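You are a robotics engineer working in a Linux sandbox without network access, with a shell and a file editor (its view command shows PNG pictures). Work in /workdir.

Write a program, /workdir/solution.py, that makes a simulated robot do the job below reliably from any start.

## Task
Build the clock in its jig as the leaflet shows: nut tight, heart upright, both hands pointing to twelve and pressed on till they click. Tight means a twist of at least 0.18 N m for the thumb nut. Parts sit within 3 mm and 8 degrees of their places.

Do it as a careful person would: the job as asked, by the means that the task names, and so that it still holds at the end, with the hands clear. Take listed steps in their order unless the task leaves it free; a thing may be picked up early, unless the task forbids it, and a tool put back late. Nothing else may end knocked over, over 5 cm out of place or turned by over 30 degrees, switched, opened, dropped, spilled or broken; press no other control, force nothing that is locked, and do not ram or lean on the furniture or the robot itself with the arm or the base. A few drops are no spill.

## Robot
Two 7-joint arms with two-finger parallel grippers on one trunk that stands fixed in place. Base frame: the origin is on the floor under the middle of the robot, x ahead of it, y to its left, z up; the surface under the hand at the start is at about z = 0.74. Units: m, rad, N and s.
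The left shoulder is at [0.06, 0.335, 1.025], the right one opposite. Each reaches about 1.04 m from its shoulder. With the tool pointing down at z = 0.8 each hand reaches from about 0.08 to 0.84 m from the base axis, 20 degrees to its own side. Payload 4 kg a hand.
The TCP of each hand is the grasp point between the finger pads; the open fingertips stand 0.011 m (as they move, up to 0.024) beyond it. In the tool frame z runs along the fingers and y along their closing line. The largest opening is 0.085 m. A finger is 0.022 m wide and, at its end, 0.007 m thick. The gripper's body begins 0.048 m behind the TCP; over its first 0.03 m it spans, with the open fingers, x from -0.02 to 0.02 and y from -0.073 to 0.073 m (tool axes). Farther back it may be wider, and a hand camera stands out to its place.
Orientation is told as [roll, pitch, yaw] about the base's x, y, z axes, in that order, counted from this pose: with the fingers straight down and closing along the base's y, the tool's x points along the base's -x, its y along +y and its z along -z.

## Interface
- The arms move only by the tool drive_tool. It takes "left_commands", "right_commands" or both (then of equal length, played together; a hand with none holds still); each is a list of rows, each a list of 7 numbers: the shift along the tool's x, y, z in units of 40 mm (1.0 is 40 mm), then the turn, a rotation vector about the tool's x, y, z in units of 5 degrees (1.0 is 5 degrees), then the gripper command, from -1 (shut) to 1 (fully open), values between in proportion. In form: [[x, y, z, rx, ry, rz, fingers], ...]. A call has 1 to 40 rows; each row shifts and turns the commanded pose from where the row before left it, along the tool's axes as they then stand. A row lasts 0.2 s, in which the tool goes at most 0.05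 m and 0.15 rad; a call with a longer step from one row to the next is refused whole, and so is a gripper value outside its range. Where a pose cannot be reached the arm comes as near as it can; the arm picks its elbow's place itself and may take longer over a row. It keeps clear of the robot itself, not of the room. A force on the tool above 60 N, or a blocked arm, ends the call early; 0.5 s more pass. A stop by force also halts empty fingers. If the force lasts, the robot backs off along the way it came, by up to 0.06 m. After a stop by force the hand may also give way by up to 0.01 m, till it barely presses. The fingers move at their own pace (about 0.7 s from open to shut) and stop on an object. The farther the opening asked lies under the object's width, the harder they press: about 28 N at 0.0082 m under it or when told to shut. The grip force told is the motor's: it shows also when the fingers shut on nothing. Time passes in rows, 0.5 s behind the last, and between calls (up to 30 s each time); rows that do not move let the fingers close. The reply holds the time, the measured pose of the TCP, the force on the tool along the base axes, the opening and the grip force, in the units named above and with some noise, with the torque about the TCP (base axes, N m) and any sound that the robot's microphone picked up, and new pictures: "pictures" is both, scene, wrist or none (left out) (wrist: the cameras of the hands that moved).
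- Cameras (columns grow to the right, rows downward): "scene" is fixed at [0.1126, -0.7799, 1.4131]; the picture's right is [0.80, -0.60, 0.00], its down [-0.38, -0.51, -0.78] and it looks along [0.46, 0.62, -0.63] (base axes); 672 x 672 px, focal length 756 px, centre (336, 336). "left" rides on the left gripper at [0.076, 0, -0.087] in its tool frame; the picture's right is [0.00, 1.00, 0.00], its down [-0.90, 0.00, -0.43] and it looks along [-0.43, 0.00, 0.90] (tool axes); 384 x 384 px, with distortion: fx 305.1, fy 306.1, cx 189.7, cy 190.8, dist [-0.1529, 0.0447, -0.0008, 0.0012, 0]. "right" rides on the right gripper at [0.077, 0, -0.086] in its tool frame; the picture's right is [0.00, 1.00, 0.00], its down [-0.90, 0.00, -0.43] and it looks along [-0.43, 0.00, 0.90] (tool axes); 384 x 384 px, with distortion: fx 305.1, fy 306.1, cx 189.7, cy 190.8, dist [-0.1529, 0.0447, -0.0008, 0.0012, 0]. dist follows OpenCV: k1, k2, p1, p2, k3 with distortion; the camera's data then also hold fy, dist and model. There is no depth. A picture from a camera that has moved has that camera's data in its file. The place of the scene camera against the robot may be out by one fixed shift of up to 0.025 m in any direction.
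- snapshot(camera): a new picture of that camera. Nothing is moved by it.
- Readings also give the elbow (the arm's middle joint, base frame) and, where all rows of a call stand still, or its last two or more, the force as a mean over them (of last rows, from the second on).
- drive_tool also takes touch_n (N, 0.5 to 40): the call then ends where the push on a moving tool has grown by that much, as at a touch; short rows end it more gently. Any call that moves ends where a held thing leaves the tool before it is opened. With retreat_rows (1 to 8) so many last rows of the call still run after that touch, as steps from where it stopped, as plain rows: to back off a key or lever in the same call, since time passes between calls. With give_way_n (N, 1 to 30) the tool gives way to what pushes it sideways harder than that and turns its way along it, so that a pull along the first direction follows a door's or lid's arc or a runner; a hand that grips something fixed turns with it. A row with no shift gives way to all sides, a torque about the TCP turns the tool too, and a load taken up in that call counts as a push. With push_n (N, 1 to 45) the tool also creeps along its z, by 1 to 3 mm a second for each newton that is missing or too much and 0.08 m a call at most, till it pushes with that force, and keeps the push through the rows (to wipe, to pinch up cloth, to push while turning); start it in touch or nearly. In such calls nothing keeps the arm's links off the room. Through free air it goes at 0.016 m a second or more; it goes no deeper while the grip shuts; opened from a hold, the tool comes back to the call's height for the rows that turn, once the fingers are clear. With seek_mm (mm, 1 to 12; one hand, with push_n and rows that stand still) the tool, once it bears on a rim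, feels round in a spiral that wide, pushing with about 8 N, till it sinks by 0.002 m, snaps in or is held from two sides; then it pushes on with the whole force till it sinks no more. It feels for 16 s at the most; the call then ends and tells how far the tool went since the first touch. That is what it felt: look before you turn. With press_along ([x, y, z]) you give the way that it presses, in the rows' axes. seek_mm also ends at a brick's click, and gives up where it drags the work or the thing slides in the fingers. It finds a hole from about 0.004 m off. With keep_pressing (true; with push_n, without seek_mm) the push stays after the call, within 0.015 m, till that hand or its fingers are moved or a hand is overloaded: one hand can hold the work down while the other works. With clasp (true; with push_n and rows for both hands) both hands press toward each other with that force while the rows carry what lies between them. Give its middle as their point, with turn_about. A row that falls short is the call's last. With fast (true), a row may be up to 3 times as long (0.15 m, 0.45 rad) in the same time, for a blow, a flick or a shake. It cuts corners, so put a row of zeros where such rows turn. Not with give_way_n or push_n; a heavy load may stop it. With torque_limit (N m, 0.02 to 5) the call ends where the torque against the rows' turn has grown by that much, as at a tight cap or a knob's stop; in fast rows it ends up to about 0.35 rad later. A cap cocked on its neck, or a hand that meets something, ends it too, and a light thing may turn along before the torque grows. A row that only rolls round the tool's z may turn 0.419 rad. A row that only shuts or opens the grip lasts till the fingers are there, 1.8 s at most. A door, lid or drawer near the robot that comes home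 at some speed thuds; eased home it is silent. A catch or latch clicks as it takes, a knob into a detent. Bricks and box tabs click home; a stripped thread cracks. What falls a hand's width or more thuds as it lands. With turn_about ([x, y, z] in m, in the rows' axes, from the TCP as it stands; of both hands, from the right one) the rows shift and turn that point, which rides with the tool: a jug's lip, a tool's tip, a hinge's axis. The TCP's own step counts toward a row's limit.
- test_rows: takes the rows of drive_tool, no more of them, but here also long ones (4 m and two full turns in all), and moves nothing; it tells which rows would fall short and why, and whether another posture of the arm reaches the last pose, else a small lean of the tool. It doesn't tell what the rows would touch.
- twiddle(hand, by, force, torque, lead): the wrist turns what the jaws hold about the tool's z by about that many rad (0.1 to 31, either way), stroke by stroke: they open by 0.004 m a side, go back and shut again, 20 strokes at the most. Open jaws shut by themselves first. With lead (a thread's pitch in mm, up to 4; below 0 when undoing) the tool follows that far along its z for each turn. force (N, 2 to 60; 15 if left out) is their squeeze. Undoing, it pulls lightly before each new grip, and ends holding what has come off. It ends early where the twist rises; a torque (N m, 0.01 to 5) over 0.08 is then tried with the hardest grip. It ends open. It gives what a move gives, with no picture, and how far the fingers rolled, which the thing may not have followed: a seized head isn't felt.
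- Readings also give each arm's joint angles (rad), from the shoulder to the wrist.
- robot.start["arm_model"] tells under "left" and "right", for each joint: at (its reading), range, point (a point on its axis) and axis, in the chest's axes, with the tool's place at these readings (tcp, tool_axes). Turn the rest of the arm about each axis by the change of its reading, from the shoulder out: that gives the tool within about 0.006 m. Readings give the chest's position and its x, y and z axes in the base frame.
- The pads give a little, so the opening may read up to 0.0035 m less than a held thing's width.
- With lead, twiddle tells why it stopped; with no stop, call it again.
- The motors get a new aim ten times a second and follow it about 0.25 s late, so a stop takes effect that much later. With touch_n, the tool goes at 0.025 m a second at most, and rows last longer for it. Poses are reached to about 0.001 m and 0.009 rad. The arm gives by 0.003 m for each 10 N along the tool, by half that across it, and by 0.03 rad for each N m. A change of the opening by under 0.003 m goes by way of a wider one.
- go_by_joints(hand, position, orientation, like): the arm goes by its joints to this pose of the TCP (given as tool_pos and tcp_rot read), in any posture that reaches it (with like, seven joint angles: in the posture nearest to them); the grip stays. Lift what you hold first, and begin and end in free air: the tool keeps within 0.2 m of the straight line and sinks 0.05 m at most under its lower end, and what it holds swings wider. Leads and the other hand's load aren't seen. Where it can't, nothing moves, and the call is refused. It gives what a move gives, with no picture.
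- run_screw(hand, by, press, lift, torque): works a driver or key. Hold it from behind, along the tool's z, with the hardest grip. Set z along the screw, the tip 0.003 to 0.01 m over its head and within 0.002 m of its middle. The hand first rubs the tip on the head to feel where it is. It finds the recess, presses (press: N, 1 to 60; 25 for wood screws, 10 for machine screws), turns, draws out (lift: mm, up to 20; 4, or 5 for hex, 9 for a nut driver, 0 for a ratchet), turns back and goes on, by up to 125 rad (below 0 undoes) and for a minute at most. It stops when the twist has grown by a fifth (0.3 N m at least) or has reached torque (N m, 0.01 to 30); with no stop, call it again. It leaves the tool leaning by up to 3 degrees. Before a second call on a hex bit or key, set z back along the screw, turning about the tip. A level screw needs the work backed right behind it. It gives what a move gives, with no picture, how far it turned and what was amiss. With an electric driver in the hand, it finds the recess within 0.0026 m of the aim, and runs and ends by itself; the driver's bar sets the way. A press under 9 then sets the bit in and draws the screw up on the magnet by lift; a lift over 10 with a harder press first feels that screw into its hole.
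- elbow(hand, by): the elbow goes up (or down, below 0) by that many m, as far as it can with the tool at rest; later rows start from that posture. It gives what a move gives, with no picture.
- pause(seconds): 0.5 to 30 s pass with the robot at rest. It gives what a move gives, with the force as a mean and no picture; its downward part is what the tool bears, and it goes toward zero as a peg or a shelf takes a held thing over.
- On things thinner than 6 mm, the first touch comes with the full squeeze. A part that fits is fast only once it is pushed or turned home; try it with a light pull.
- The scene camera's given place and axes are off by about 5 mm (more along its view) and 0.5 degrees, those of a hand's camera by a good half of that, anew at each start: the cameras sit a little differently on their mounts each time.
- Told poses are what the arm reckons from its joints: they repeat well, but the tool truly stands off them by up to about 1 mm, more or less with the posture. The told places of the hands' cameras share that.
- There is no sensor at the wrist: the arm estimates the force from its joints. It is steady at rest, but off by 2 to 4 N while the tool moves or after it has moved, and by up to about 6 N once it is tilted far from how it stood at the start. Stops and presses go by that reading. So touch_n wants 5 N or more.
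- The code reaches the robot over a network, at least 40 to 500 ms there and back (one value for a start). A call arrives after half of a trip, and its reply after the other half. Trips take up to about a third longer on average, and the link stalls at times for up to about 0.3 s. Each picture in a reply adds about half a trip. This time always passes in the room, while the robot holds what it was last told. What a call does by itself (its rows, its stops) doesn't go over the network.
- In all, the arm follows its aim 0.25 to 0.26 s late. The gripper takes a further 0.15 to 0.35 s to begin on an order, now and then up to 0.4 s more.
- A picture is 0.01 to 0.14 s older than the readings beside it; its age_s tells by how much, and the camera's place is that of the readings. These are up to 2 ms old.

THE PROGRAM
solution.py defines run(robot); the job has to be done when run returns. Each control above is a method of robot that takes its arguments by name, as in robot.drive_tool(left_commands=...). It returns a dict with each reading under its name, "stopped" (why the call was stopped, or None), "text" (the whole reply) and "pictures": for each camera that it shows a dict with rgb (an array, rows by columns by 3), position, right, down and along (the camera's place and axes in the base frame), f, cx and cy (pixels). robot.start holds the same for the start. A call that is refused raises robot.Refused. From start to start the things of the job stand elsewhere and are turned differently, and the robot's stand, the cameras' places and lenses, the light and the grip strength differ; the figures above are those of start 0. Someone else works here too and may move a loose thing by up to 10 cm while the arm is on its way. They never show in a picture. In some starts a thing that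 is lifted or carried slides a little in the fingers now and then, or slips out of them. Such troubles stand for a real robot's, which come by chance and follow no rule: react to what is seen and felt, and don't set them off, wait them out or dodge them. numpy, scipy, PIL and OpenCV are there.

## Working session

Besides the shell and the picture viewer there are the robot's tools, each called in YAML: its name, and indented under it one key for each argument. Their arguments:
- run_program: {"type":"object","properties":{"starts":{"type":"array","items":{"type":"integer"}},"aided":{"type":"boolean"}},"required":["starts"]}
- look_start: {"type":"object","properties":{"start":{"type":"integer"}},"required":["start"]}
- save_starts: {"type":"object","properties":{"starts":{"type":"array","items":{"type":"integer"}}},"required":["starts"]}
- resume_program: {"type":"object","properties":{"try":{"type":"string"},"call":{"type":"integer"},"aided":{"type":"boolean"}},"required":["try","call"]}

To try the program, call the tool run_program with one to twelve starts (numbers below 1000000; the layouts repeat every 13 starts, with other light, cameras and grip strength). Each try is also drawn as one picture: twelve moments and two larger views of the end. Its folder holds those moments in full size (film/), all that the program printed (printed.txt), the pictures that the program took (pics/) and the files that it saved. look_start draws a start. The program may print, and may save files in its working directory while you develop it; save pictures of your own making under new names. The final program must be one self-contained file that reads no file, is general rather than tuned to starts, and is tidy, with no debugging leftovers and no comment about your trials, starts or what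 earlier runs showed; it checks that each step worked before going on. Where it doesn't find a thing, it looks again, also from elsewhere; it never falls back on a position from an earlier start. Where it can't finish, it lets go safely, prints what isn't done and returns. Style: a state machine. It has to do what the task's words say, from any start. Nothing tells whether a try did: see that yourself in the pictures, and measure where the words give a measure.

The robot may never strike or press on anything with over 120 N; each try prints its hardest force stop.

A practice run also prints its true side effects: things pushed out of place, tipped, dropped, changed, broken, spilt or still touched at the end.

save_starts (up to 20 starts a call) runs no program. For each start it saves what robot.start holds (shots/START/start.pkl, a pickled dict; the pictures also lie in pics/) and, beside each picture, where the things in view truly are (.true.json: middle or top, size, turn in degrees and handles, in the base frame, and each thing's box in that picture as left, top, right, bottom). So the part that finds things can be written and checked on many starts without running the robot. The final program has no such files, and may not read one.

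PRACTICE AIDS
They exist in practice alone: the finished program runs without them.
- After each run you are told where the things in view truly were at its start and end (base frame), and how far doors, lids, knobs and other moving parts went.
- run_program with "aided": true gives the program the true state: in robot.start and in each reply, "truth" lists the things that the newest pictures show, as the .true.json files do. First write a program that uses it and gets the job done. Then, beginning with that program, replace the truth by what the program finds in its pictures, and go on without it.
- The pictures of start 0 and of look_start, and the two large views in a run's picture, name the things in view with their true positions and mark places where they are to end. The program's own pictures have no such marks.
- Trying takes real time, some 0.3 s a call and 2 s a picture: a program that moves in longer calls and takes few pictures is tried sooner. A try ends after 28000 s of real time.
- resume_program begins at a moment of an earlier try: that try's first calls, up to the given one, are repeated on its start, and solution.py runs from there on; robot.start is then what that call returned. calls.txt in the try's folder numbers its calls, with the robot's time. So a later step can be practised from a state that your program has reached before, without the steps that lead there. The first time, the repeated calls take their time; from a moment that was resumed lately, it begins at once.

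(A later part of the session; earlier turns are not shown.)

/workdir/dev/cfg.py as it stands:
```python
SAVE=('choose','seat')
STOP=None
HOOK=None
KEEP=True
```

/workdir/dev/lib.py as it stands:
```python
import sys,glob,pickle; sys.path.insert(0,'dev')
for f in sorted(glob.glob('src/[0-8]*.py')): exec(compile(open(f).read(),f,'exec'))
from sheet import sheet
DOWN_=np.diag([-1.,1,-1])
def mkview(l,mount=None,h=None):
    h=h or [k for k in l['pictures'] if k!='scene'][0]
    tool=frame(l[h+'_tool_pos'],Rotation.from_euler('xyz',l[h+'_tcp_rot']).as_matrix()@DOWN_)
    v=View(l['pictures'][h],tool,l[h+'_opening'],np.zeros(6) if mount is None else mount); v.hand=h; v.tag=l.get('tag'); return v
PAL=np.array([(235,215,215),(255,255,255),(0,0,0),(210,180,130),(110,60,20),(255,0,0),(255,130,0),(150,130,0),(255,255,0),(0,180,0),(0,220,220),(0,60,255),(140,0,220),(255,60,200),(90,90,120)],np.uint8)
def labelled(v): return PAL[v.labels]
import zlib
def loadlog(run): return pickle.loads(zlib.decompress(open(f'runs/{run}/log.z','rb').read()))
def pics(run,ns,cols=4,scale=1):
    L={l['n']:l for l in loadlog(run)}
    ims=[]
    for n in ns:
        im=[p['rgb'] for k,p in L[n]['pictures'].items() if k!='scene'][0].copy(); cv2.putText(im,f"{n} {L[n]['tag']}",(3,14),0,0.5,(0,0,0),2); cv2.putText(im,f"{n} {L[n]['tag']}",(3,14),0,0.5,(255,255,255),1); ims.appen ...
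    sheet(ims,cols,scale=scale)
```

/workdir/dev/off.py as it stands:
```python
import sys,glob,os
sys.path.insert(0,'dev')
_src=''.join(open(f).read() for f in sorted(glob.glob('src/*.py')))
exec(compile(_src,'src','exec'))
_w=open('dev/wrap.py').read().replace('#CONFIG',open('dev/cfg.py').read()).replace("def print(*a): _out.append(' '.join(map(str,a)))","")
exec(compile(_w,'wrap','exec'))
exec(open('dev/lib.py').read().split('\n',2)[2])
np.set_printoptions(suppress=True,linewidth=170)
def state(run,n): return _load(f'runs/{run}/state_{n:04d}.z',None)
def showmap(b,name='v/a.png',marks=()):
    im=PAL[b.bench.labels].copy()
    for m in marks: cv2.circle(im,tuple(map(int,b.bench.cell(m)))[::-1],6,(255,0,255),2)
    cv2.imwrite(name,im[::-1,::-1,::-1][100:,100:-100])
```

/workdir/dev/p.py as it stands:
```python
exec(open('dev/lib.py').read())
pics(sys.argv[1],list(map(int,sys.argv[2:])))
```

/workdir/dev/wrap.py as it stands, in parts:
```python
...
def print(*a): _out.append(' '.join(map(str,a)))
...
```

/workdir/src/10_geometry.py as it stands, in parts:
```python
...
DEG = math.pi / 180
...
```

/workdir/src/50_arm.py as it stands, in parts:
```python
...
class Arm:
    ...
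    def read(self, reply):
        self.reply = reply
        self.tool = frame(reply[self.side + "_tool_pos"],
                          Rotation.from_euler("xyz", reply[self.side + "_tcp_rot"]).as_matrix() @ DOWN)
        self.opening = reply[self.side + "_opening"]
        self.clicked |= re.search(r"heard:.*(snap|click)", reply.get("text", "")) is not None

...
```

```bash
cd /workdir && cat > /tmp/a.py <<'E'
exec(open('dev/off.py').read())
L=loadlog('013_start8')
for l in L:
    if 263<=l['n']<=352:
        T=l['truth']; T=T['things'] if isinstance(T,dict) else T
        print(l['n'],l['tag'],np.round(np.array(l['right_tcp_rot'])/DEG,1),[(t['name'][-9:],np.round(np.array(t['centre'])*1e3,1).tolist(),t['yaw'],t['tilt']) for t in T if 'hour' in t['name'] or 'dial' in t['name']])
print(T[0])
E
python3 /tmp/a.py; python3 dev/p.py 013_start8 264 268 273 
```

```text
263 locate hour hand [ -0.2   0.7 178.9] [('lock dial', [614.0, -280.0, 775.0], -89.0, 0), ('hour hand', [773.0, -351.0, 745.0], -166.0, 0)]
264 grasp hour hand [ -0.4  12.3 117.2] [('lock dial', [614.0, -280.0, 775.0], -89.0, 0), ('hour hand', [773.0, -351.0, 745.0], -166.0, 0)]
268 align hour hand [  -0.1   12.5 -166.5] [('lock dial', [614.0, -280.0, 775.0], -89.0, 0), ('hour hand', [633.0, -280.0, 826.0], -91.0, 0)]
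273 check hour hand [  -0.1   12.4 -165.2] [('lock dial', [614.0, -280.0, 775.0], -89.0, 0), ('hour hand', [633.0, -282.0, 800.0], -96.0, 0)]
274 locate hour hand [  -0.1   25.9 -174.1] [('lock dial', [614.0, -280.0, 775.0], -89.0, 0), ('hour hand', [633.0, -282.0, 800.0], -96.0, 0)]
275 locate hour hand [   0.    -4.3 -174.2] [('lock dial', [614.0, -280.0, 775.0], -89.0, 0), ('hour hand', [633.0, -282.0, 800.0], -96.0, 0)]
276 grasp hour hand [  -0.1    0.5 -173.3] [('lock dial', [614.0, -280.0, 775.0], -89.0, 0), ('hour hand', [633.0, -282.0, 800.0], -96.0, 0)]
280 align hour hand [  -0.1    0.4 -166.8] [('lock dial', [613.0, -278.0, 804.0], -83.0, 0), ('hour hand', [632.0, -278.0, 829.0], -90.0, 0)]
289 check hour hand [   0.     2.8 -166.4] [('lock dial', [614.0, -280.0, 775.0], -90.0, 0), ('hour hand', [633.0, -282.0, 800.0], -97.0, 0)]
290 locate hour hand [  -0.2   25.1 -174.5] [('lock dial', [614.0, -280.0, 775.0], -90.0, 0), ('hour hand', [633.0, -282.0, 800.0], -97.0, 0)]
291 locate hour hand [  -0.2   -5.1 -174.5] [('lock dial', [614.0, -280.0, 775.0], -90.0, 0), ('hour hand', [633.0, -282.0, 800.0], -97.0, 0)]
292 grasp hour hand [   0.    -0.1 -174.4] [('lock dial', [614.0, -280.0, 775.0], -90.0, 0), ('hour hand', [633.0, -282.0, 800.0], -97.0, 0)]
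296 align hour hand [   0.    -0.2 -166.8] [('lock dial', [614.0, -279.0, 804.0], -83.0, 0), ('hour hand', [633.0, -279.0, 829.0], -90.0, 0)]
304 align hour hand [   0.2    0.8 -165.5] [('lock dial', [613.0, -280.0, 803.0], -88.0, 6), ('hour hand', [634.0, -282.0, 826.0], -95.0, 6)]
313 check hour hand [  -0.2    1.5 -163.5] [('lock dial', [614.0, -280.0, 775.0], -90.0, 0), ('hour hand', [633.0, -283.0, 800.0], -97.0, 0)]
314 locate hour hand [  -0.1   25.6 -174.2] [('lock dial', [614.0, -280.0, 775.0], -90.0, 0), ('hour hand', [633.0, -283.0, 800.0], -97.0, 0)]
315 locate hour hand [   0.1   -5.1 -174.3] [('lock dial', [614.0, -280.0, 775.0], -90.0, 0), ('hour hand', [633.0, -283.0, 800.0], -97.0, 0)]
316 grasp hour hand [   0.    -0.3 -174.2] [('lock dial', [614.0, -280.0, 775.0], -90.0, 0), ('hour hand', [633.0, -283.0, 800.0], -97.0, 0)]
320 align hour hand [   0.    -0.4 -166.6] [('lock dial', [615.0, -279.0, 804.0], -83.0, 0), ('hour hand', [634.0, -279.0, 829.0], -90.0, 0)]
328 align hour hand [  -0.2    0.3 -166.2] [('lock dial', [615.0, -279.0, 804.0], -87.0, 2), ('hour hand', [634.0, -280.0, 828.0], -94.0, 3)]
336 align hour hand [  -0.3   -0.5 -162.4] [('lock dial', [615.0, -279.0, 805.0], -83.0, 2), ('hour hand', [634.0, -279.0, 830.0], -90.0, 2)]
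345 set_down hour hand [  -0.1    0.4 -179.6] [('lock dial', [485.0, -450.0, 765.0], -106.0, 0), ('hour hand', [503.0, -456.0, 790.0], -108.0, 1)]
348 set_down hour hand [   0.1    0.4 -179.7] [('lock dial', [486.0, -450.0, 765.0], -106.0, 0), ('hour hand', [503.0, -456.0, 789.0], -108.0, 4)]
349 locate hour hand [ -0.4  25.7 134.8] [('lock dial', [486.0, -450.0, 765.0], -106.0, 0), ('hour hand', [503.0, -456.0, 789.0], -108.0, 4)]
350 locate hour hand [ -0.2  -4.7 165.2] [('lock dial', [486.0, -450.0, 765.0], -106.0, 0), ('hour hand', [503.0, -456.0, 789.0], -108.0, 4)]
351 locate hour hand [ -0.2  25.7 165.1] [('lock dial', [486.0, -450.0, 765.0], -106.0, 0), ('hour hand', [503.0, -456.0, 789.0], -108.0, 4)]
352 locate hour hand [ -0.1  -4.5 165.1] [('lock dial', [486.0, -450.0, 765.0], -106.0, 0), ('hour hand', [503.0, -456.0, 789.0], -108.0, 4)]
{'name': 'clock movement', 'centre': [0.493, -0.452, 0.771], 'size': [0.056, 0.072, 0.062], 'yaw': -106.0, 'tilt': 0, 'foot_top_z': [0.74, 0.802]}
```

View /workdir/v/a.png

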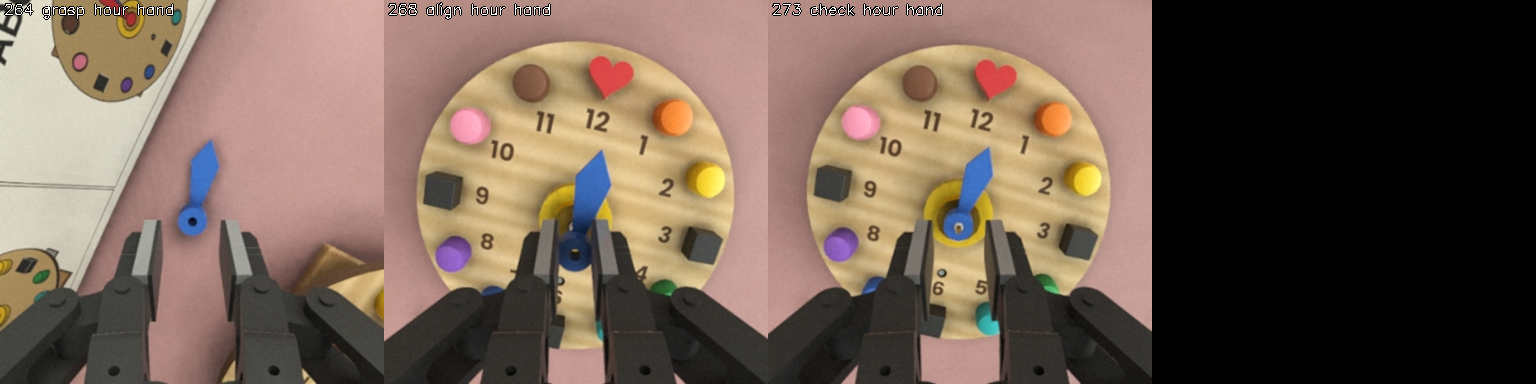

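```bash
cd /workdir && for s in 1 3 4; do echo == $s; awk '/locate hour hand/{f=1} f' runs/013_start$s/debug.txt | grep -v "^#\|search" | cut -c1-200 | head -26; done; echo; grep "hold" runs/013_start8/debug.txt | head -22
```

```text
== 1
   cost 1.08 right grasp[708.8,-68.6,765.8,-12,0] put[614.1,-180.0,820.9,-193,0] w15.9 op24.9 final True 0.1s
   #278 fit HOUR_HAND (708.8,-68.0,740.0 yaw-179.9 lean0.0) ag 0.99 d[-0.   0.5 -0. ] w[0.  0.  0.1]
   opening 15.1 tool-put 
   #282 hold d[-0.6  0.5  0. ] w[-0.   0.  -0.7] lean 0 ag 0.81 0.4s truth-fit [0.6 0.  0.8] tilt 1 yaw 1
   #282 fit DIAL (613.7,-180.0,766.0 yaw-1.3 lean0.0) ag 0.95 d[-0.4 -0.   0.2] w[0. 0. 0.]
   #284 t975.3 drive_tool {'touch_n': 6} [ 614.4 -179.3  821.3] F [-0.9, 0.6, 2.0] op 0.0148 heard: snap | stopped in row 11 (right): TOUCH
   #285 t976.9 drive_tool {'push_n': 8} [ 614.4 -179.3  821.3] F [-4.0, -0.5, 8.8] op 0.0148 
   opening 14.8 tool-put [-0.2  0.4  0.1]
   #287 fit HOUR_HAND (613.8,-179.4,796.5 yaw-0.4 lean0.0) ag 0.95 d[-0.3  0.6  1.4] w[0. 0. 1.]
   cost 0.28 right grasp[504.5,-287.8,765.8,-63,0] put[614.1,-180.0,831.6,-193,-0] w15.9 op24.9 final True 0.1s
   #290 fit MINUTE_HAND (504.8,-287.4,740.0 yaw128.8 lean0.0) ag 0.95 d[0.3 0.4 0. ] w[-0.  0. -0.]
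   opening 15.6 tool-put 
   #294 hold d[-0.4  0.2  0. ] w[0.  0.  0.3] lean 0 ag 0.78 0.5s 
   #294 fit DIAL (614.0,-179.9,766.0 yaw-1.3 lean0.0) ag 0.94 d[-0.1  0.1  0.2] w[0. 0. 0.]
   #296 t1009.4 drive_tool {'touch_n': 6} [ 614.1 -179.6  831.9] F [-0.4, -1.6, 1.8] op 0.0156 heard: snap | stopped in row 8 (right): TOUCH
   #297 t1011.0 drive_tool {'push_n': 8} [ 614.1 -179.5  831.8] F [-2.8, -2.1, 8.6] op 0.0156 
   opening 15.6 tool-put [-0.3  0.2  0.3]
   #299 fit MINUTE_HAND (613.8,-179.7,807.1 yaw-1.7 lean0.0) ag 0.88 d[-0.3  0.3  1.2] w[ 0.   0.  -0.3]
   #302 fit SQUARE (611.8,-259.5,767.4 yaw-1.9 lean0.0) ag 0.90 d[-0.5  0.5  0.1] w[ 0.   0.  -0.6]
   #302 fit SQUARE (534.1,-177.6,766.9 yaw-2.6 lean0.0) ag 0.90 d[-0.1  0.5 -0.4] w[ 0.   0.  -1.2]
   #302 fit SQUARE (616.2,-99.4,766.9 yaw-1.6 lean0.0) ag 0.94 d[ 0.2  0.6 -0.4] w[ 0.   0.  -0.3]
   #302 fit HEART (695.0,-182.0,767.8 yaw-2.0 lean0.0) ag 0.95 d[ 0.9 -0.1  0.5] w[ 0.   0.  -0.7]
   #302 fit teal (543.7,-217.6,766.0 yaw-1.3 lean0.0) ag 0.89 d[-0.2  0.7 -1.3] w[0. 0. 0.]
   #302 fit green (572.4,-247.6,766.2 yaw-1.3 lean0.0) ag 0.95 d[-0.1  0.7 -1.1] w[0. 0. 0.]
   #302 fit yellow (652.1,-249.9,766.6 yaw-1.3 lean0.0) ag 0.90 d[-0.4  0.3 -0.7] w[0. 0. 0.]
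   #302 fit orange (682.0,-221.6,766.2 yaw-1.3 lean0.0) ag 0.94 d[-0.5 -0.  -1.1] w[0. 0. 0.]
== 3
   cost 0.71 right grasp[765.9,-307.9,765.8,-305,0] put[613.1,-281.0,820.3,-168,-0] w15.9 op24.9 final True 0.1s
   #268 fit HOUR_HAND (765.7,-308.0,740.0 yaw-136.4 lean0.0) ag 0.96 d[-0.2 -0.1  0. ] w[-0.  -0.   0.1]
   opening 15.1 tool-put 
   #272 hold d[-1.1  0.6 -0. ] w[-0.  -0.   0.6] lean 0 ag 0.85 0.5s truth-fit [ 1.  -0.5 -0.3] tilt 0 yaw -1
   #272 fit DIAL (613.0,-281.0,765.4 yaw0.4 lean0.0) ag 0.96 d[-0.1 -0.   0.2] w[0. 0. 0.]
   #274 t912.7 drive_tool {'touch_n': 6} [ 613.3 -279.9  821.6] F [0.1, 0.7, 1.7] op 0.0151 heard: snap | stopped in row 11 (right): TOUCH
   #275 t914.1 drive_tool {'push_n': 8} [ 613.3 -280.   821.5] F [-1.3, 1.0, 7.6] op 0.0151 
   opening 15.1 tool-put [0.1 0.3 0.3]
   #277 fit HOUR_HAND (613.2,-280.4,795.1 yaw-0.1 lean0.0) ag 0.95 d[0.1 0.6 0.5] w[ 0.   0.  -0.5]
PLAN minute hand: there is no way to take it
PLAN minute hand: there is no way to take it
PLAN minute hand: there is no way to take it
PLAN minute hand: there is no way to take it
PLAN minute hand: there is no way to take it
PLAN minute hand: there is no way to take it
PLAN minute hand: there is no way to take it
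PLAN minute hand: there is no way to take it
PLAN minute hand: there is no way to take it
PLAN minute hand: there is no way to take it
PLAN minute hand: there is no way to take it
PLAN minute hand: there is no way to take it
PLAN minute hand: there is no way to take it
PLAN minute hand: there is no way to take it
Not done: fit the minute hand
== 4
   cost 1.78 right grasp[765.4,-226.8,765.8,-325,0] put[619.4,-178.2,820.5,-168,-0] w15.9 op24.9 final True 0.1s
   #257 fit HOUR_HAND (770.1,-223.8,740.0 yaw-156.9 lean0.0) ag 0.94 d[-0.2 -0.5 -0. ] w[-0.  -0.   0.3]
   opening 15.1 tool-put 
   #261 hold d[-0.3  0.2 -0. ] w[ 0. -0. -3.] lean 0 ag 0.86 0.5s truth-fit [-0.2  0.7  0.8] tilt 1 yaw 0
   #261 fit DIAL (613.3,-179.6,765.4 yaw0.2 lean0.0) ag 0.96 d[-0.2 -0.1 -0.1] w[ 0.  0. -0.]
   #263 t899.7 drive_tool {'touch_n': 6} [ 619.8 -178.2  822.1] F [1.4, -0.5, 1.7] op 0.0151 heard: snap | stopped in row 11 (right): TOUCH
   #264 t901.2 drive_tool {'push_n': 8} [ 620.  -178.2  822.1] F [-0.8, -0.9, 8.3] op 0.0151 
   opening 15.1 tool-put [0.7 0.2 1.2]
   #266 fit HOUR_HAND (613.7,-179.1,795.4 yaw-0.1 lean0.0) ag 0.98 d[0.2 0.4 0.6] w[ 0.   0.  -0.3]
   cost 0.88 right grasp[767.1,-279.5,768.1,-255,22] put[611.1,-180.0,833.6,-168,22] w15.9 op24.9 final True 0.1s
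   #269 fit MINUTE_HAND (767.5,-282.5,740.0 yaw-86.7 lean0.0) ag 0.96 d[-0.3 -0.6 -0. ] w[ 0.   0.  -0.1]
   opening 15.6 tool-put 
   #273 hold d[-0.7  0.1 -0.3] w[ 0.2 -0.  -0.4] lean 0 ag 0.90 0.4s 
   #273 fit DIAL (613.9,-179.3,765.6 yaw0.1 lean0.0) ag 0.99 d[0.4 0.2 0.1] w[ 0.   0.  -0.1]
   #275 t929.6 drive_tool {'touch_n': 6} [ 612.4 -179.   833.9] F [0.1, 0.6, 0.3] op 0.0156 heard: snap | stopped in row 8 (right): TOUCH
   #276 t931.1 drive_tool {'push_n': 8} [ 612.5 -179.   833.8] F [-3.0, -0.5, 8.3] op 0.0156 
   opening 15.6 tool-put [0.8 0.7 0.4]
   #278 fit MINUTE_HAND (614.1,-178.8,805.7 yaw0.3 lean0.0) ag 0.86 d[0.6 0.7 0.2] w[0.  0.  0.1]
   #281 fit SQUARE (613.8,-259.4,766.8 yaw0.4 lean0.0) ag 0.83 d[ 0.   0.1 -0.1] w[0.  0.  0.2]
   #281 fit SQUARE (534.0,-179.1,766.5 yaw-1.0 lean0.0) ag 0.78 d[ 0.5  0.6 -0.5] w[ 0.   0.  -1.2]
   #281 fit SQUARE (614.2,-99.4,766.6 yaw0.1 lean0.0) ag 0.94 d[ 1.   0.1 -0.4] w[ 0.   0.  -0.1]
   #281 fit HEART (695.1,-179.6,767.1 yaw0.1 lean0.0) ag 0.91 d[ 1.6 -0.4  0.1] w[ 0.   0.  -0.1]
   #281 fit teal (544.1,-219.3,764.8 yaw0.2 lean0.0) ag 0.90 d[-0.2  0.4 -2.1] w[0. 0. 0.]
   #281 fit green (573.8,-248.7,764.8 yaw0.2 lean0.0) ag 0.85 d[ 0.1  0.2 -2.1] w[0. 0. 0.]
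   #281 fit yellow (653.6,-248.9,765.8 yaw0.2 lean0.0) ag 0.82 d[-0.1 -0.2 -1.2] w[0. 0. 0.]
   #281 fit orange (683.0,-219.9,764.8 yaw0.2 lean0.0) ag 0.82 d[ 0.  -0.7 -2.2] w[0. 0. 0.]

   #29 hold d[ 0.2 -0.9  0.7] w[-0.   0.2  0. ] lean 0 ag 0.64 0.3s truth-fit [ 0.5  0.7 -1.1] tilt 0 yaw -1
   #43 hold d[ 1.3  0.5 -0.7] w[-0.   0.1 -2.4] lean 0 ag 0.81 0.7s truth-fit [-0.5 -0.5 -0.7] tilt 0 yaw -0
   #57 hold d[ 0.3 -0.9 -0. ] w[ 0. -0. -0.] lean 0 ag 0.83 0.1s truth-fit [0.1 0.9 0.6] tilt 0 yaw 1
   #79 hold d[0.7 0.4 0. ] w[ 0. -0.  0.] lean 0 ag 0.60 0.1s truth-fit [-0.3 -0.1  1.3] tilt 0 yaw -0
   #93 hold d[-2.8  0.5  4.4] w[-0.  -4.8  0. ] lean 5 ag 0.94 0.1s truth-fit [ 3.1 -0.4 -4.3] tilt 1 yaw 0
   #107 hold d[-1.2 -1.  -0. ] w[-0. -0.  0.] lean 0 ag 0.67 0.1s truth-fit [-0.4  0.8 -0.5] tilt 1 yaw -1
   #120 hold d[-1.6 -1.  -0. ] w[-0.  0.  0.] lean 0 ag 0.83 0.4s truth-fit [-0.   0.6 -0.6] tilt 0 yaw -0
   #133 hold d[-0.  -0.8  3.7] w[ -0.  -11.6   0. ] lean 12 ag 0.92 0.1s truth-fit [ 0.6  0.1 -1.5] tilt 0 yaw 0
   #149 hold d[-0.  -0.7  1.1] w[  0.  -11.5  -0. ] lean 11 ag 0.90 0.1s truth-fit [ 0.6  0.8 -1. ] tilt 2 yaw 0
   #165 hold d[-0.4 -1.   0.8] w[ 0.  -7.7 -0. ] lean 7 ag 0.83 0.1s truth-fit [-0.3  0.6 -1.4] tilt 1 yaw 0
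   #179 hold d[-0.  -0.9  0.6] w[  0.  -14.1  -0.1] lean 14 ag 0.86 0.1s truth-fit [0.3 0.6 0. ] tilt 1 yaw -0
   #195 hold d[-0.2 -1.2  0.7] w[ 0.  -9.1 -0. ] lean 9 ag 0.89 0.1s truth-fit [-0.2  0.2 -1.1] tilt 0 yaw -0
   #211 hold d[-0.1 -0.8  2.9] w[-0.  -9.2  0. ] lean 8 ag 0.88 0.1s truth-fit [ 0.4 -0.  -2.2] tilt 1 yaw -0
   #228 hold d[-1.6  0.6  0.8] w[ 0.  10.3 -0. ] lean 10 ag 0.92 0.1s truth-fit [ 1.8 -0.8 -1.3] tilt 1 yaw 0
   #239 hold d[-0.1 -1.2 -0. ] w[ 0.  0. -0.] lean 0 ag 0.72 0.1s truth-fit [-0.7  0.7 -0.7] tilt 0 yaw 0
   #252 hold d[-0.  -0.8  1.2] w[  0.  -10.8  -0. ] lean 11 ag 0.91 0.1s truth-fit [ 0.4  0.2 -1.4] tilt 1 yaw 0
   #268 hold d[ 1.  -0.9  0.2] w[-0.3  0.   1.5] lean 1 ag 0.88 0.4s truth-fit [-0.9  1.3  0.6] tilt 0 yaw -1
   #280 hold d[-0.3 -1.  -0. ] w[-0.   0.   0.5] lean 0 ag 0.80 0.4s truth-fit [ 0.4  0.4 -0.9] tilt 0 yaw -1
   #296 hold d[-0.7 -1.   0. ] w[0.  0.  0.5] lean 0 ag 0.84 0.4s truth-fit [ 0.6  1.  -1.3] tilt 0 yaw -1
   #304 hold d[1.3 0.4 0. ] w[-0.1 -0.   5.1] lean 1 ag 0.70 0.5s truth-fit [-0.6  1.3  1.6] tilt 6 yaw -2
   #320 hold d[-0.2 -0.9  0. ] w[0.  0.  0.4] lean 0 ag 0.82 0.6s truth-fit [ 0.6  1.  -0.8] tilt 0 yaw -1
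   #328 hold d[0.3 0.2 0. ] w[-0.   0.   3.9] lean 0 ag 0.81 0.5s truth-fit [ 0.4  0.3 -0.9] tilt 3 yaw -2
```

```bash
cd /workdir && grep -n "mount" runs/013_start*/debug.txt | cut -c1-220; for s in 1 3 4 5 11; do echo == $s; grep "hold" runs/013_start$s/debug.txt | cut -c1-130| head -24; done
```

```text
runs/013_start1/debug.txt:3:   #15 fit BOARD (630.3,149.5,739.1 yaw-0.9 lean0.0) ag 0.92 d[ 2.3 -0.5 -0.9] w[0.  0.  1.1] mount[-0.9 -0.3  9.6  2.9 -0.3  9.9]
runs/013_start1/debug.txt:4:   #20 fit PLAIN_DIAL (580.9,-522.3,740.2 yaw-0.5 lean0.0) ag 0.99 d[ 0.9 -4.3  0.2] w[0. 0. 0.] mount[ 2.1 -2.1 -6.7  0.2 -6.7 12.1]
runs/013_start1/debug.txt:5:   #20 fit DIAL (580.9,-522.4,740.2 yaw-36.8 lean0.0) ag 1.00 d[-0. -0. -0.] w[ 0.   0.  -0.3] mount[ 2.1 -1.8 -6.7  1.3 -6.6 12.8]
runs/013_start11/debug.txt:3:   #15 fit BOARD (628.3,51.1,738.8 yaw0.4 lean0.0) ag 0.89 d[ 4.3 -2.9 -1.2] w[0.  0.  2.4] mount[-1.5 -0.3  2.8  5.4  3.2 -6.4]
runs/013_start11/debug.txt:4:   #20 fit PLAIN_DIAL (513.6,-548.9,739.3 yaw-0.5 lean0.0) ag 1.00 d[-2.4 -6.9 -0.7] w[0. 0. 0.] mount[4.3 0.5 1.7 3.  3.8 0. ]
runs/013_start11/debug.txt:5:   #20 fit DIAL (513.6,-548.9,739.2 yaw158.6 lean0.0) ag 1.00 d[ 0.  0. -0.] w[0.  0.  0.1] mount[ 4.4  0.6  1.7  3.3  3.7 -0.3]
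runs/013_start3/debug.txt:3:   #16 fit BOARD (630.1,50.4,738.3 yaw0.3 lean0.0) ag 0.95 d[ 2.1  4.4 -1.7] w[0.  0.  2.3] mount[-3.1  2.2 -0.4  4.5  4.  -7.8]
runs/013_start3/debug.txt:4:   #21 fit PLAIN_DIAL (476.0,-540.3,739.5 yaw-0.5 lean0.0) ag 1.00 d[ 4.   1.7 -0.5] w[0. 0. 0.] mount[-4.2 -2.5 -0.7  0.3  0.7 -1.9]
runs/013_start3/debug.txt:5:   #21 fit DIAL (476.1,-540.3,739.6 yaw-63.4 lean0.0) ag 1.00 d[ 0.  -0.   0.1] w[0.  0.  0.1] mount[-4.1 -2.5 -0.8  0.5  0.7 -1.7]
runs/013_start4/debug.txt:3:   #15 fit BOARD (629.3,150.2,739.0 yaw0.4 lean0.0) ag 0.90 d[-2.7  0.2 -1. ] w[ 0.   0.  -1.6] mount[-1.3  2.2 -1.9  1.4  4.5 -3.5]
runs/013_start4/debug.txt:4:   #20 fit PLAIN_DIAL (523.5,-398.6,739.4 yaw-0.5 lean0.0) ag 0.99 d[-0.5 -0.6 -0.6] w[0. 0. 0.] mount[ 0.7  0.2 -3.4 -4.7 -1.9  4.5]
runs/013_start4/debug.txt:5:   #20 fit DIAL (523.5,-398.6,739.4 yaw-61.8 lean0.0) ag 1.00 d[-0. -0. -0.] w[ 0.   0.  -0.3] mount[ 0.8  0.5 -3.4 -3.9 -2.3  4.7]
runs/013_start5/debug.txt:3:   #15 fit BOARD (628.6,200.6,739.3 yaw-0.2 lean0.0) ag 0.91 d[ 0.6 -1.4 -0.7] w[ 0.   0.  -2.2] mount[-1.7 -1.9  4.3 -0.6  0.8  4. ]
runs/013_start5/debug.txt:4:   #20 fit PLAIN_DIAL (596.3,-463.8,739.9 yaw-0.5 lean0.0) ag 0.99 d[-3.7 -1.8 -0.1] w[0. 0. 0.] mount[ 2.   2.7 -1.3 -6.5  3.1  4.3]
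runs/013_start5/debug.txt:5:   #20 fit DIAL (596.3,-463.8,740.0 yaw171.2 lean0.0) ag 0.99 d[0.  0.  0.1] w[ 0.   0.  -0.3] mount[ 2.1  2.8 -1.4 -6.   3.1  3.8]
runs/013_start8/debug.txt:3:   #15 fit BOARD (646.8,58.8,738.7 yaw-9.2 lean0.0) ag 0.93 d[-1.2 -3.2 -1.3] w[0.  0.  0.8] mount[ 1.7  1.   0.5  4.3 -2.3  3. ]
runs/013_start8/debug.txt:4:   #20 fit PLAIN_DIAL (674.8,-524.4,739.1 yaw-0.5 lean0.0) ag 0.99 d[-1.2 -2.4 -0.9] w[0. 0. 0.] mount[-1.9  0.  -1.1 -6.1  9.2 -9.2]
runs/013_start8/debug.txt:5:   #20 fit DIAL (674.8,-524.5,739.1 yaw170.1 lean0.0) ag 1.00 d[ 0. -0.  0.] w[ 0.   0.  -0.4] mount[-1.8  0.1 -1.1 -6.   9.1 -9.6]
== 1
   #29 hold d[-0.2  0.4  0.4] w[-0.   0.2 -0. ] lean 0 ag 0.65 0.3s truth-fit [1.1 0.2 0.7] tilt 0 yaw 0
   #43 hold d[-0.3  0.3  0. ] w[-0.   0.1  1.7] lean 0 ag 0.82 0.6s truth-fit [0.5 0.1 0.6] tilt 0 yaw 1
   #57 hold d[-0.1  0.  -0. ] w[-0.  0. -0.] lean 0 ag 0.84 0.1s truth-fit [0.1 0.9 0.4] tilt 1 yaw 9
   #79 hold d[-0.9  0.6 -0. ] w[-0. -0. -0.] lean 0 ag 0.79 0.1s truth-fit [ 0.5 -0.3  0.2] tilt 1 yaw 0
   #92 hold d[-0.   0.4  0. ] w[-0.  0.  0.] lean 0 ag 0.77 0.1s truth-fit [ 0.8  0.4 -0.4] tilt 1 yaw 0
   #108 hold d[-0.4  0.6 -0. ] w[-0. -0. -0.] lean 0 ag 0.97 0.1s truth-fit [ 1.3 -0.1  0.2] tilt 2 yaw 0
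   #121 hold d[ 0.3 -0.   0. ] w[-0.  -0.   0.9] lean 1 ag 0.88 0.3s truth-fit [-0.4 -0.2 -0.1] tilt 1 yaw 1
   #134 hold d[-0.   0.2 -0. ] w[-0. -0.  0.] lean 0 ag 0.79 0.1s truth-fit [-0.2  0.  -1.1] tilt 0 yaw -0
   #147 hold d[ 0.2 -0.   0.1] w[-0.  0. -0.] lean 1 ag 0.89 0.1s truth-fit [ 0.1  0.6 -0.2] tilt 0 yaw 0
   #160 hold d[-0.3  0.3 -0. ] w[-0.  0. -0.] lean 0 ag 0.85 0.1s truth-fit [0.1 0.5 0. ] tilt 0 yaw 0
   #173 hold d[-1.   0.5  2.3] w[ 0.  -3.6 -0. ] lean 3 ag 0.96 0.1s truth-fit [ 0.7  0.6 -1.9] tilt 3 yaw -0
   #191 hold d[ 0.4 -0.1  0.1] w[0. 0. 0.] lean 0 ag 0.60 0.1s truth-fit [ 0.4  1.  -0.8] tilt 0 yaw -0
   #205 hold d[-0.3  0.2 -0.2] w[ 0. -0. -0.] lean 0 ag 0.60 0.1s truth-fit [ 6.2 -0.5 -4.4] tilt 78 yaw 0
   #217 hold d[-0.1  0.1 -0.3] w[ 0. -0.  0.] lean 0 ag 0.93 0.1s truth-fit [ 2.8 -0.  -1.2] tilt 0 yaw 0
   #227 hold d[ 0.2 -0.5  0. ] w[-0.  0.  0.] lean 0 ag 0.75 0.1s truth-fit [-0.4  0.8 -0. ] tilt 0 yaw 0
   #241 hold d[-0.1 -0.3  0.5] w[-0.  -8.4 -0. ] lean 8 ag 0.86 0.1s truth-fit [-1.3 -0.2 -0.5] tilt 1 yaw -0
   #255 hold d[-0.6 -0.   0. ] w[0. 0. 0.] lean 0 ag 0.77 0.1s truth-fit [-0.4  0.4 -0.2] tilt 2 yaw -0
   #269 hold d[ 0.2 -0.1  0. ] w[ 0. -0. -0.] lean 0 ag 0.72 0.1s truth-fit [-0.4  0.8 -0.1] tilt 2 yaw 0
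   #282 hold d[-0.6  0.5  0. ] w[-0.   0.  -0.7] lean 0 ag 0.81 0.4s truth-fit [0.6 0.  0.8] tilt 1 yaw 1
   #294 hold d[-0.4  0.2  0. ] w[0.  0.  0.3] lean 0 ag 0.78 0.5s 
== 3
   #39 hold d[ 1.3 -0.4  1.6] w[ 0.  -0.1 -0. ] lean 0 ag 0.63 0.2s truth-fit [-0.2  0.6 -0.8] tilt 0 yaw -0
   #54 hold d[-0.2 -0.5  0. ] w[-0. -0.  0.] lean 0 ag 0.65 0.1s truth-fit [-0.   0.6  0.1] tilt 1 yaw -0
   #66 hold d[-0.5 -0.1 -0.1] w[-0.   0.1 -0. ] lean 0 ag 0.89 0.7s truth-fit [ 0.7  0.5 -0.4] tilt 0 yaw -0
   #82 hold d[-0.1  0.6  0. ] w[ 0. -0.  0.] lean 1 ag 0.76 0.1s truth-fit [ 0.5 -1.  -0.1] tilt 0 yaw -3
   #104 hold d[-0.6  0.   0. ] w[ 0. -0. -0.] lean 0 ag 0.62 0.1s truth-fit [ 1.4 -0.2  0.3] tilt 0 yaw -0
   #118 hold d[-0.1 -0.1  0. ] w[ 0. -0.  0.] lean 0 ag 0.67 0.1s truth-fit [ 0.7 -0.   1. ] tilt 0 yaw 0
   #131 hold d[0.1 0.2 0.1] w[-0. -0.  0.] lean 0 ag 0.61 0.1s truth-fit [-0.  -0.5  1. ] tilt 1 yaw -1
   #144 hold d[-0.1  0.3 -0.1] w[-0.1  0.   0.2] lean 0 ag 0.69 0.4s truth-fit [ 0.  -0.5  0.8] tilt 1 yaw -0
   #157 hold d[-0.   0.6  0.9] w[ -0.  -12.9  -0. ] lean 13 ag 0.87 0.1s truth-fit [ 1.4 -0.9 -0.8] tilt 0 yaw 0
   #173 hold d[-1.   0.4  2.4] w[ 0.  -2.7 -0. ] lean 4 ag 0.91 0.1s truth-fit [ 1.3 -0.9 -2.5] tilt 0 yaw 0
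   #188 hold d[-0.3  1.1  0. ] w[0. 0. 0.] lean 1 ag 0.73 0.1s truth-fit [ 0.3 -0.7 -0.1] tilt 3 yaw -0
   #201 hold d[-1.   0.4  2.3] w[ 0.  0. -0.] lean 1 ag 0.82 0.1s truth-fit [ 2.1 -0.6 -2.4] tilt 1 yaw 0
   #214 hold d[-0.6  0.3  1.5] w[ 0.  -4.7 -0. ] lean 5 ag 0.81 0.1s truth-fit [ 1.2 -0.4 -1.5] tilt 1 yaw -0
   #227 hold d[-0.   1.   0.7] w[ -0.  -11.8   0. ] lean 12 ag 0.86 0.1s truth-fit [ 0.9 -1.  -1.1] tilt 0 yaw 0
   #243 hold d[-0.2  1.   0. ] w[ 0. -0.  0.] lean 0 ag 0.70 0.1s truth-fit [ 0.2 -1.1 -0.6] tilt 1 yaw 0
   #256 hold d[-0.   0.5  1.7] w[  0.  -10.8  -0. ] lean 10 ag 0.86 0.1s truth-fit [ 2.  -0.5 -2. ] tilt 1 yaw 0
   #272 hold d[-1.1  0.6 -0. ] w[-0.  -0.   0.6] lean 0 ag 0.85 0.5s truth-fit [ 1.  -0.5 -0.3] tilt 0 yaw -1
== 4
   #29 hold d[-0.  -0.2 -0. ] w[ 0.  -0.   0.3] lean 0 ag 0.86 0.3s truth-fit [-0.   0.5 -0.1] tilt 1 yaw -2
   #41 hold d[-0.8  0.4  0.3] w[-0.   0.3  0. ] lean 1 ag 0.64 0.3s truth-fit [ 0.5  0.9 -0.3] tilt 0 yaw -0
   #55 hold d[-0.1 -0.  -0.8] w[0.  0.2 0.2] lean 0 ag 0.80 0.6s truth-fit [ 0.   0.8 -0.1] tilt 0 yaw 0
   #70 hold d[-0.5 -0.6 -0.1] w[0. 0. 0.] lean 0 ag 0.72 0.1s truth-fit [-0.6  0.8 -0.3] tilt 0 yaw -0
   #94 hold d[-0.3 -0.1 -0.2] w[ 0.  0. -0.] lean 0 ag 0.96 0.1s truth-fit [-0.6 -0.6 -0. ] tilt 0 yaw -0
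   #108 hold d[-0.   0.6  1. ] w[-0.   4.1  0. ] lean 4 ag 0.73 0.1s truth-fit [ 0.2 -0.3 -0.5] tilt 0 yaw -0
   #122 hold d[-0.2  0.3 -0.1] w[-0. -0. -0.] lean 0 ag 0.91 0.1s truth-fit [-0.4 -0.2  0.1] tilt 0 yaw -0
   #136 hold d[ 0.1  0.4 -0. ] w[0.  0.  1.9] lean 0 ag 0.82 0.4s truth-fit [0.7 0.2 0.4] tilt 0 yaw -1
   #150 hold d[0.5 0.3 0.1] w[-0.  0.  0.] lean 0 ag 0.62 0.1s truth-fit [-0.1  0.4 -0.3] tilt 0 yaw -0
   #163 hold d[-1.6  0.1  2.8] w[0. 0. 0.] lean 0 ag 0.99 0.1s truth-fit [ 2.5  0.6 -3.2] tilt 1 yaw -0
   #176 hold d[-0.7  0.3  0. ] w[ 0. -0.  0.] lean 0 ag 0.82 0.1s truth-fit [-0.1  0.5 -0.5] tilt 2 yaw 0
   #189 hold d[-0.7 -0.5  0. ] w[-0.  0. -0.] lean 0 ag 0.75 0.1s truth-fit [ 0.2  1.5 -0.9] tilt 1 yaw 0
   #202 hold d[-0.1 -0.1  0.2] w[ 0.  -7.4 -0. ] lean 7 ag 0.79 0.1s truth-fit [ 0.4  0.7 -0. ] tilt 0 yaw -0
   #216 hold d[-0.   0.3 -0. ] w[ 0. -0. -0.] lean 1 ag 0.59 0.1s truth-fit [0.  0.5 0.4] tilt 1 yaw 0
   #232 hold d[-1.1 -0.1  2.5] w[-0.  0. -0.] lean 1 ag 0.95 0.1s truth-fit [ 2.   0.3 -3.4] tilt 1 yaw -0
   #245 hold d[-0.  -0.3  0.4] w[  0.  -11.   -0.1] lean 11 ag 0.90 0.1s truth-fit [ 0.4  0.7 -0.1] tilt 1 yaw -0
   #261 hold d[-0.3  0.2 -0. ] w[ 0. -0. -3.] lean 0 ag 0.86 0.5s truth-fit [-0.2  0.7  0.8] tilt 1 yaw 0
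   #273 hold d[-0.7  0.1 -0.3] w[ 0.2 -0.  -0.4] lean 0 ag 0.90 0.4s 
== 5
   #29 hold d[-0.6  1.2 -0. ] w[-0.  0. -0.] lean 0 ag 0.83 0.1s truth-fit [-1.1 -1.5 -0.4] tilt 0 yaw 0
   #44 hold d[1.8 0.9 0.7] w[-0.   0.3 -0. ] lean 0 ag 0.65 0.3s truth-fit [-0.5 -0.6 -0.2] tilt 0 yaw -0
   #58 hold d[-2.6  0.2  0.1] w[-0.  -0.3  0.1] lean 0 ag 0.92 0.7s truth-fit [ 1.5 -0.3  0.9] tilt 0 yaw 0
   #72 hold d[0.2 1.1 0. ] w[ 0. -0. -0.] lean 0 ag 0.66 0.1s truth-fit [-1.3 -1.1  0.5] tilt 0 yaw 0
   #95 hold d[ 0.3 -1.   0.1] w[0. 0. 0.] lean 0 ag 0.67 0.1s truth-fit [-0.6  0.6  0.9] tilt 0 yaw -0
   #109 hold d[-0.4  1.   1.8] w[-0.   6.2  0. ] lean 6 ag 0.73 0.1s truth-fit [-0.3 -1.2 -1.4] tilt 0 yaw 0
   #122 hold d[0.7 0.9 0. ] w[-0.  0. -0.] lean 0 ag 0.68 0.1s truth-fit [-0.7 -1.7 -0.1] tilt 0 yaw 0
   #136 hold d[-1.3  1.2 -0.3] w[ 0.3 -0.  -1.5] lean 0 ag 0.73 0.4s truth-fit [ 1.  -1.3  0.1] tilt 2 yaw -1
   #152 hold d[-0.6  1.1  2.6] w[-0.  -3.1 -0. ] lean 3 ag 0.95 0.1s truth-fit [ 0.1 -0.8 -2.4] tilt 0 yaw -0
   #166 hold d[-0.6  0.   2.4] w[-0.  -4.6  0. ] lean 5 ag 0.86 0.1s truth-fit [ 1.4 -0.7 -2.4] tilt 0 yaw 0
   #181 hold d[-1.6  0.2  3.8] w[ 0.  -6.8 -0. ] lean 7 ag 0.90 0.1s truth-fit [ 0.5 -0.4 -1.3] tilt 0 yaw 0
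   #196 hold d[-0.   0.9  1.4] w[-0.  -8.5 -0. ] lean 8 ag 0.94 0.1s truth-fit [-0.2 -1.4 -2.4] tilt 0 yaw 0
   #212 hold d[-0.3  1.1  1.2] w[ 0.  -6.3 -0. ] lean 6 ag 0.96 0.1s truth-fit [ 0.4 -1.3 -1.7] tilt 2 yaw -0
   #228 hold d[-0.3  1.5  0. ] w[-0.  0. -0.] lean 1 ag 0.73 0.1s truth-fit [-1.2 -1.3  0.2] tilt 1 yaw 0
   #244 hold d[-0.   1.2 -0.6] w[  0.  -12.7  -0. ] lean 13 ag 0.92 0.1s truth-fit [ 0.3 -0.7 -0.1] tilt 1 yaw 0
   #260 hold d[-1.7  0.9  3.9] w[ 0. -0.  0.] lean 0 ag 1.00 0.1s truth-fit [ 2.  -1.6 -4.4] tilt 0 yaw 0
   #273 hold d[0.4 1.2 0. ] w[-0. -0.  0.] lean 0 ag 0.62 0.1s truth-fit [ 2.2 -1.6 -3.9] tilt 29 yaw -0
   #281 hold d[ 0.  -0.1 -0. ] w[ 0.  0. -0.] lean 0 ag 0.62 0.1s truth-fit [ 2.1 -1.8 -4. ] tilt 29 yaw 0
   #297 hold d[ 0.4  1.1 -0. ] w[-0.  0.  0.] lean 0 ag 0.62 0.1s truth-fit [ 2.1 -1.  -3.8] tilt 29 yaw 0
== 11
   #30 hold d[-6.6 -0.8  6.4] w[ 0.3 -5.5  0.2] lean 6 ag 0.85 0.3s truth-fit [ 1.6  0.2 -0.4] tilt 6 yaw -0
   #45 hold d[-1.2  0.3 -0.1] w[0.  0.  0.2] lean 0 ag 0.83 0.7s truth-fit [ 0.5  0.7 -1.1] tilt 0 yaw 0
   #68 hold d[-0.1  0.7  0. ] w[0. 0. 0.] lean 0 ag 0.83 0.1s truth-fit [ 0.8 -0.2  0. ] tilt 0 yaw 1
   #91 hold d[0.5 1.2 0. ] w[ 0. -0. -0.] lean 0 ag 0.72 0.1s truth-fit [ 1.2 -0.2 -0.1] tilt 1 yaw 0
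   #105 hold d[-0.2  1.2  1. ] w[-0.  -4.8 -0. ] lean 5 ag 0.86 0.1s truth-fit [ 1.4 -1.2  0.8] tilt 0 yaw 0
   #119 hold d[0.1 1.3 0. ] w[ 0. -0. -0.] lean 0 ag 0.60 0.1s truth-fit [ 1.5 -0.6  0.4] tilt 1 yaw 0
   #133 hold d[0.2 0.9 0.2] w[-0.7 -0.   0.8] lean 0 ag 0.81 0.3s truth-fit [ 0.7 -0.3  0. ] tilt 1 yaw 0
   #146 hold d[ 0.1  1.  -0. ] w[-0.  0. -0.] lean 0 ag 0.79 0.1s truth-fit [ 0.6 -0.9 -0.7] tilt 1 yaw 0
```

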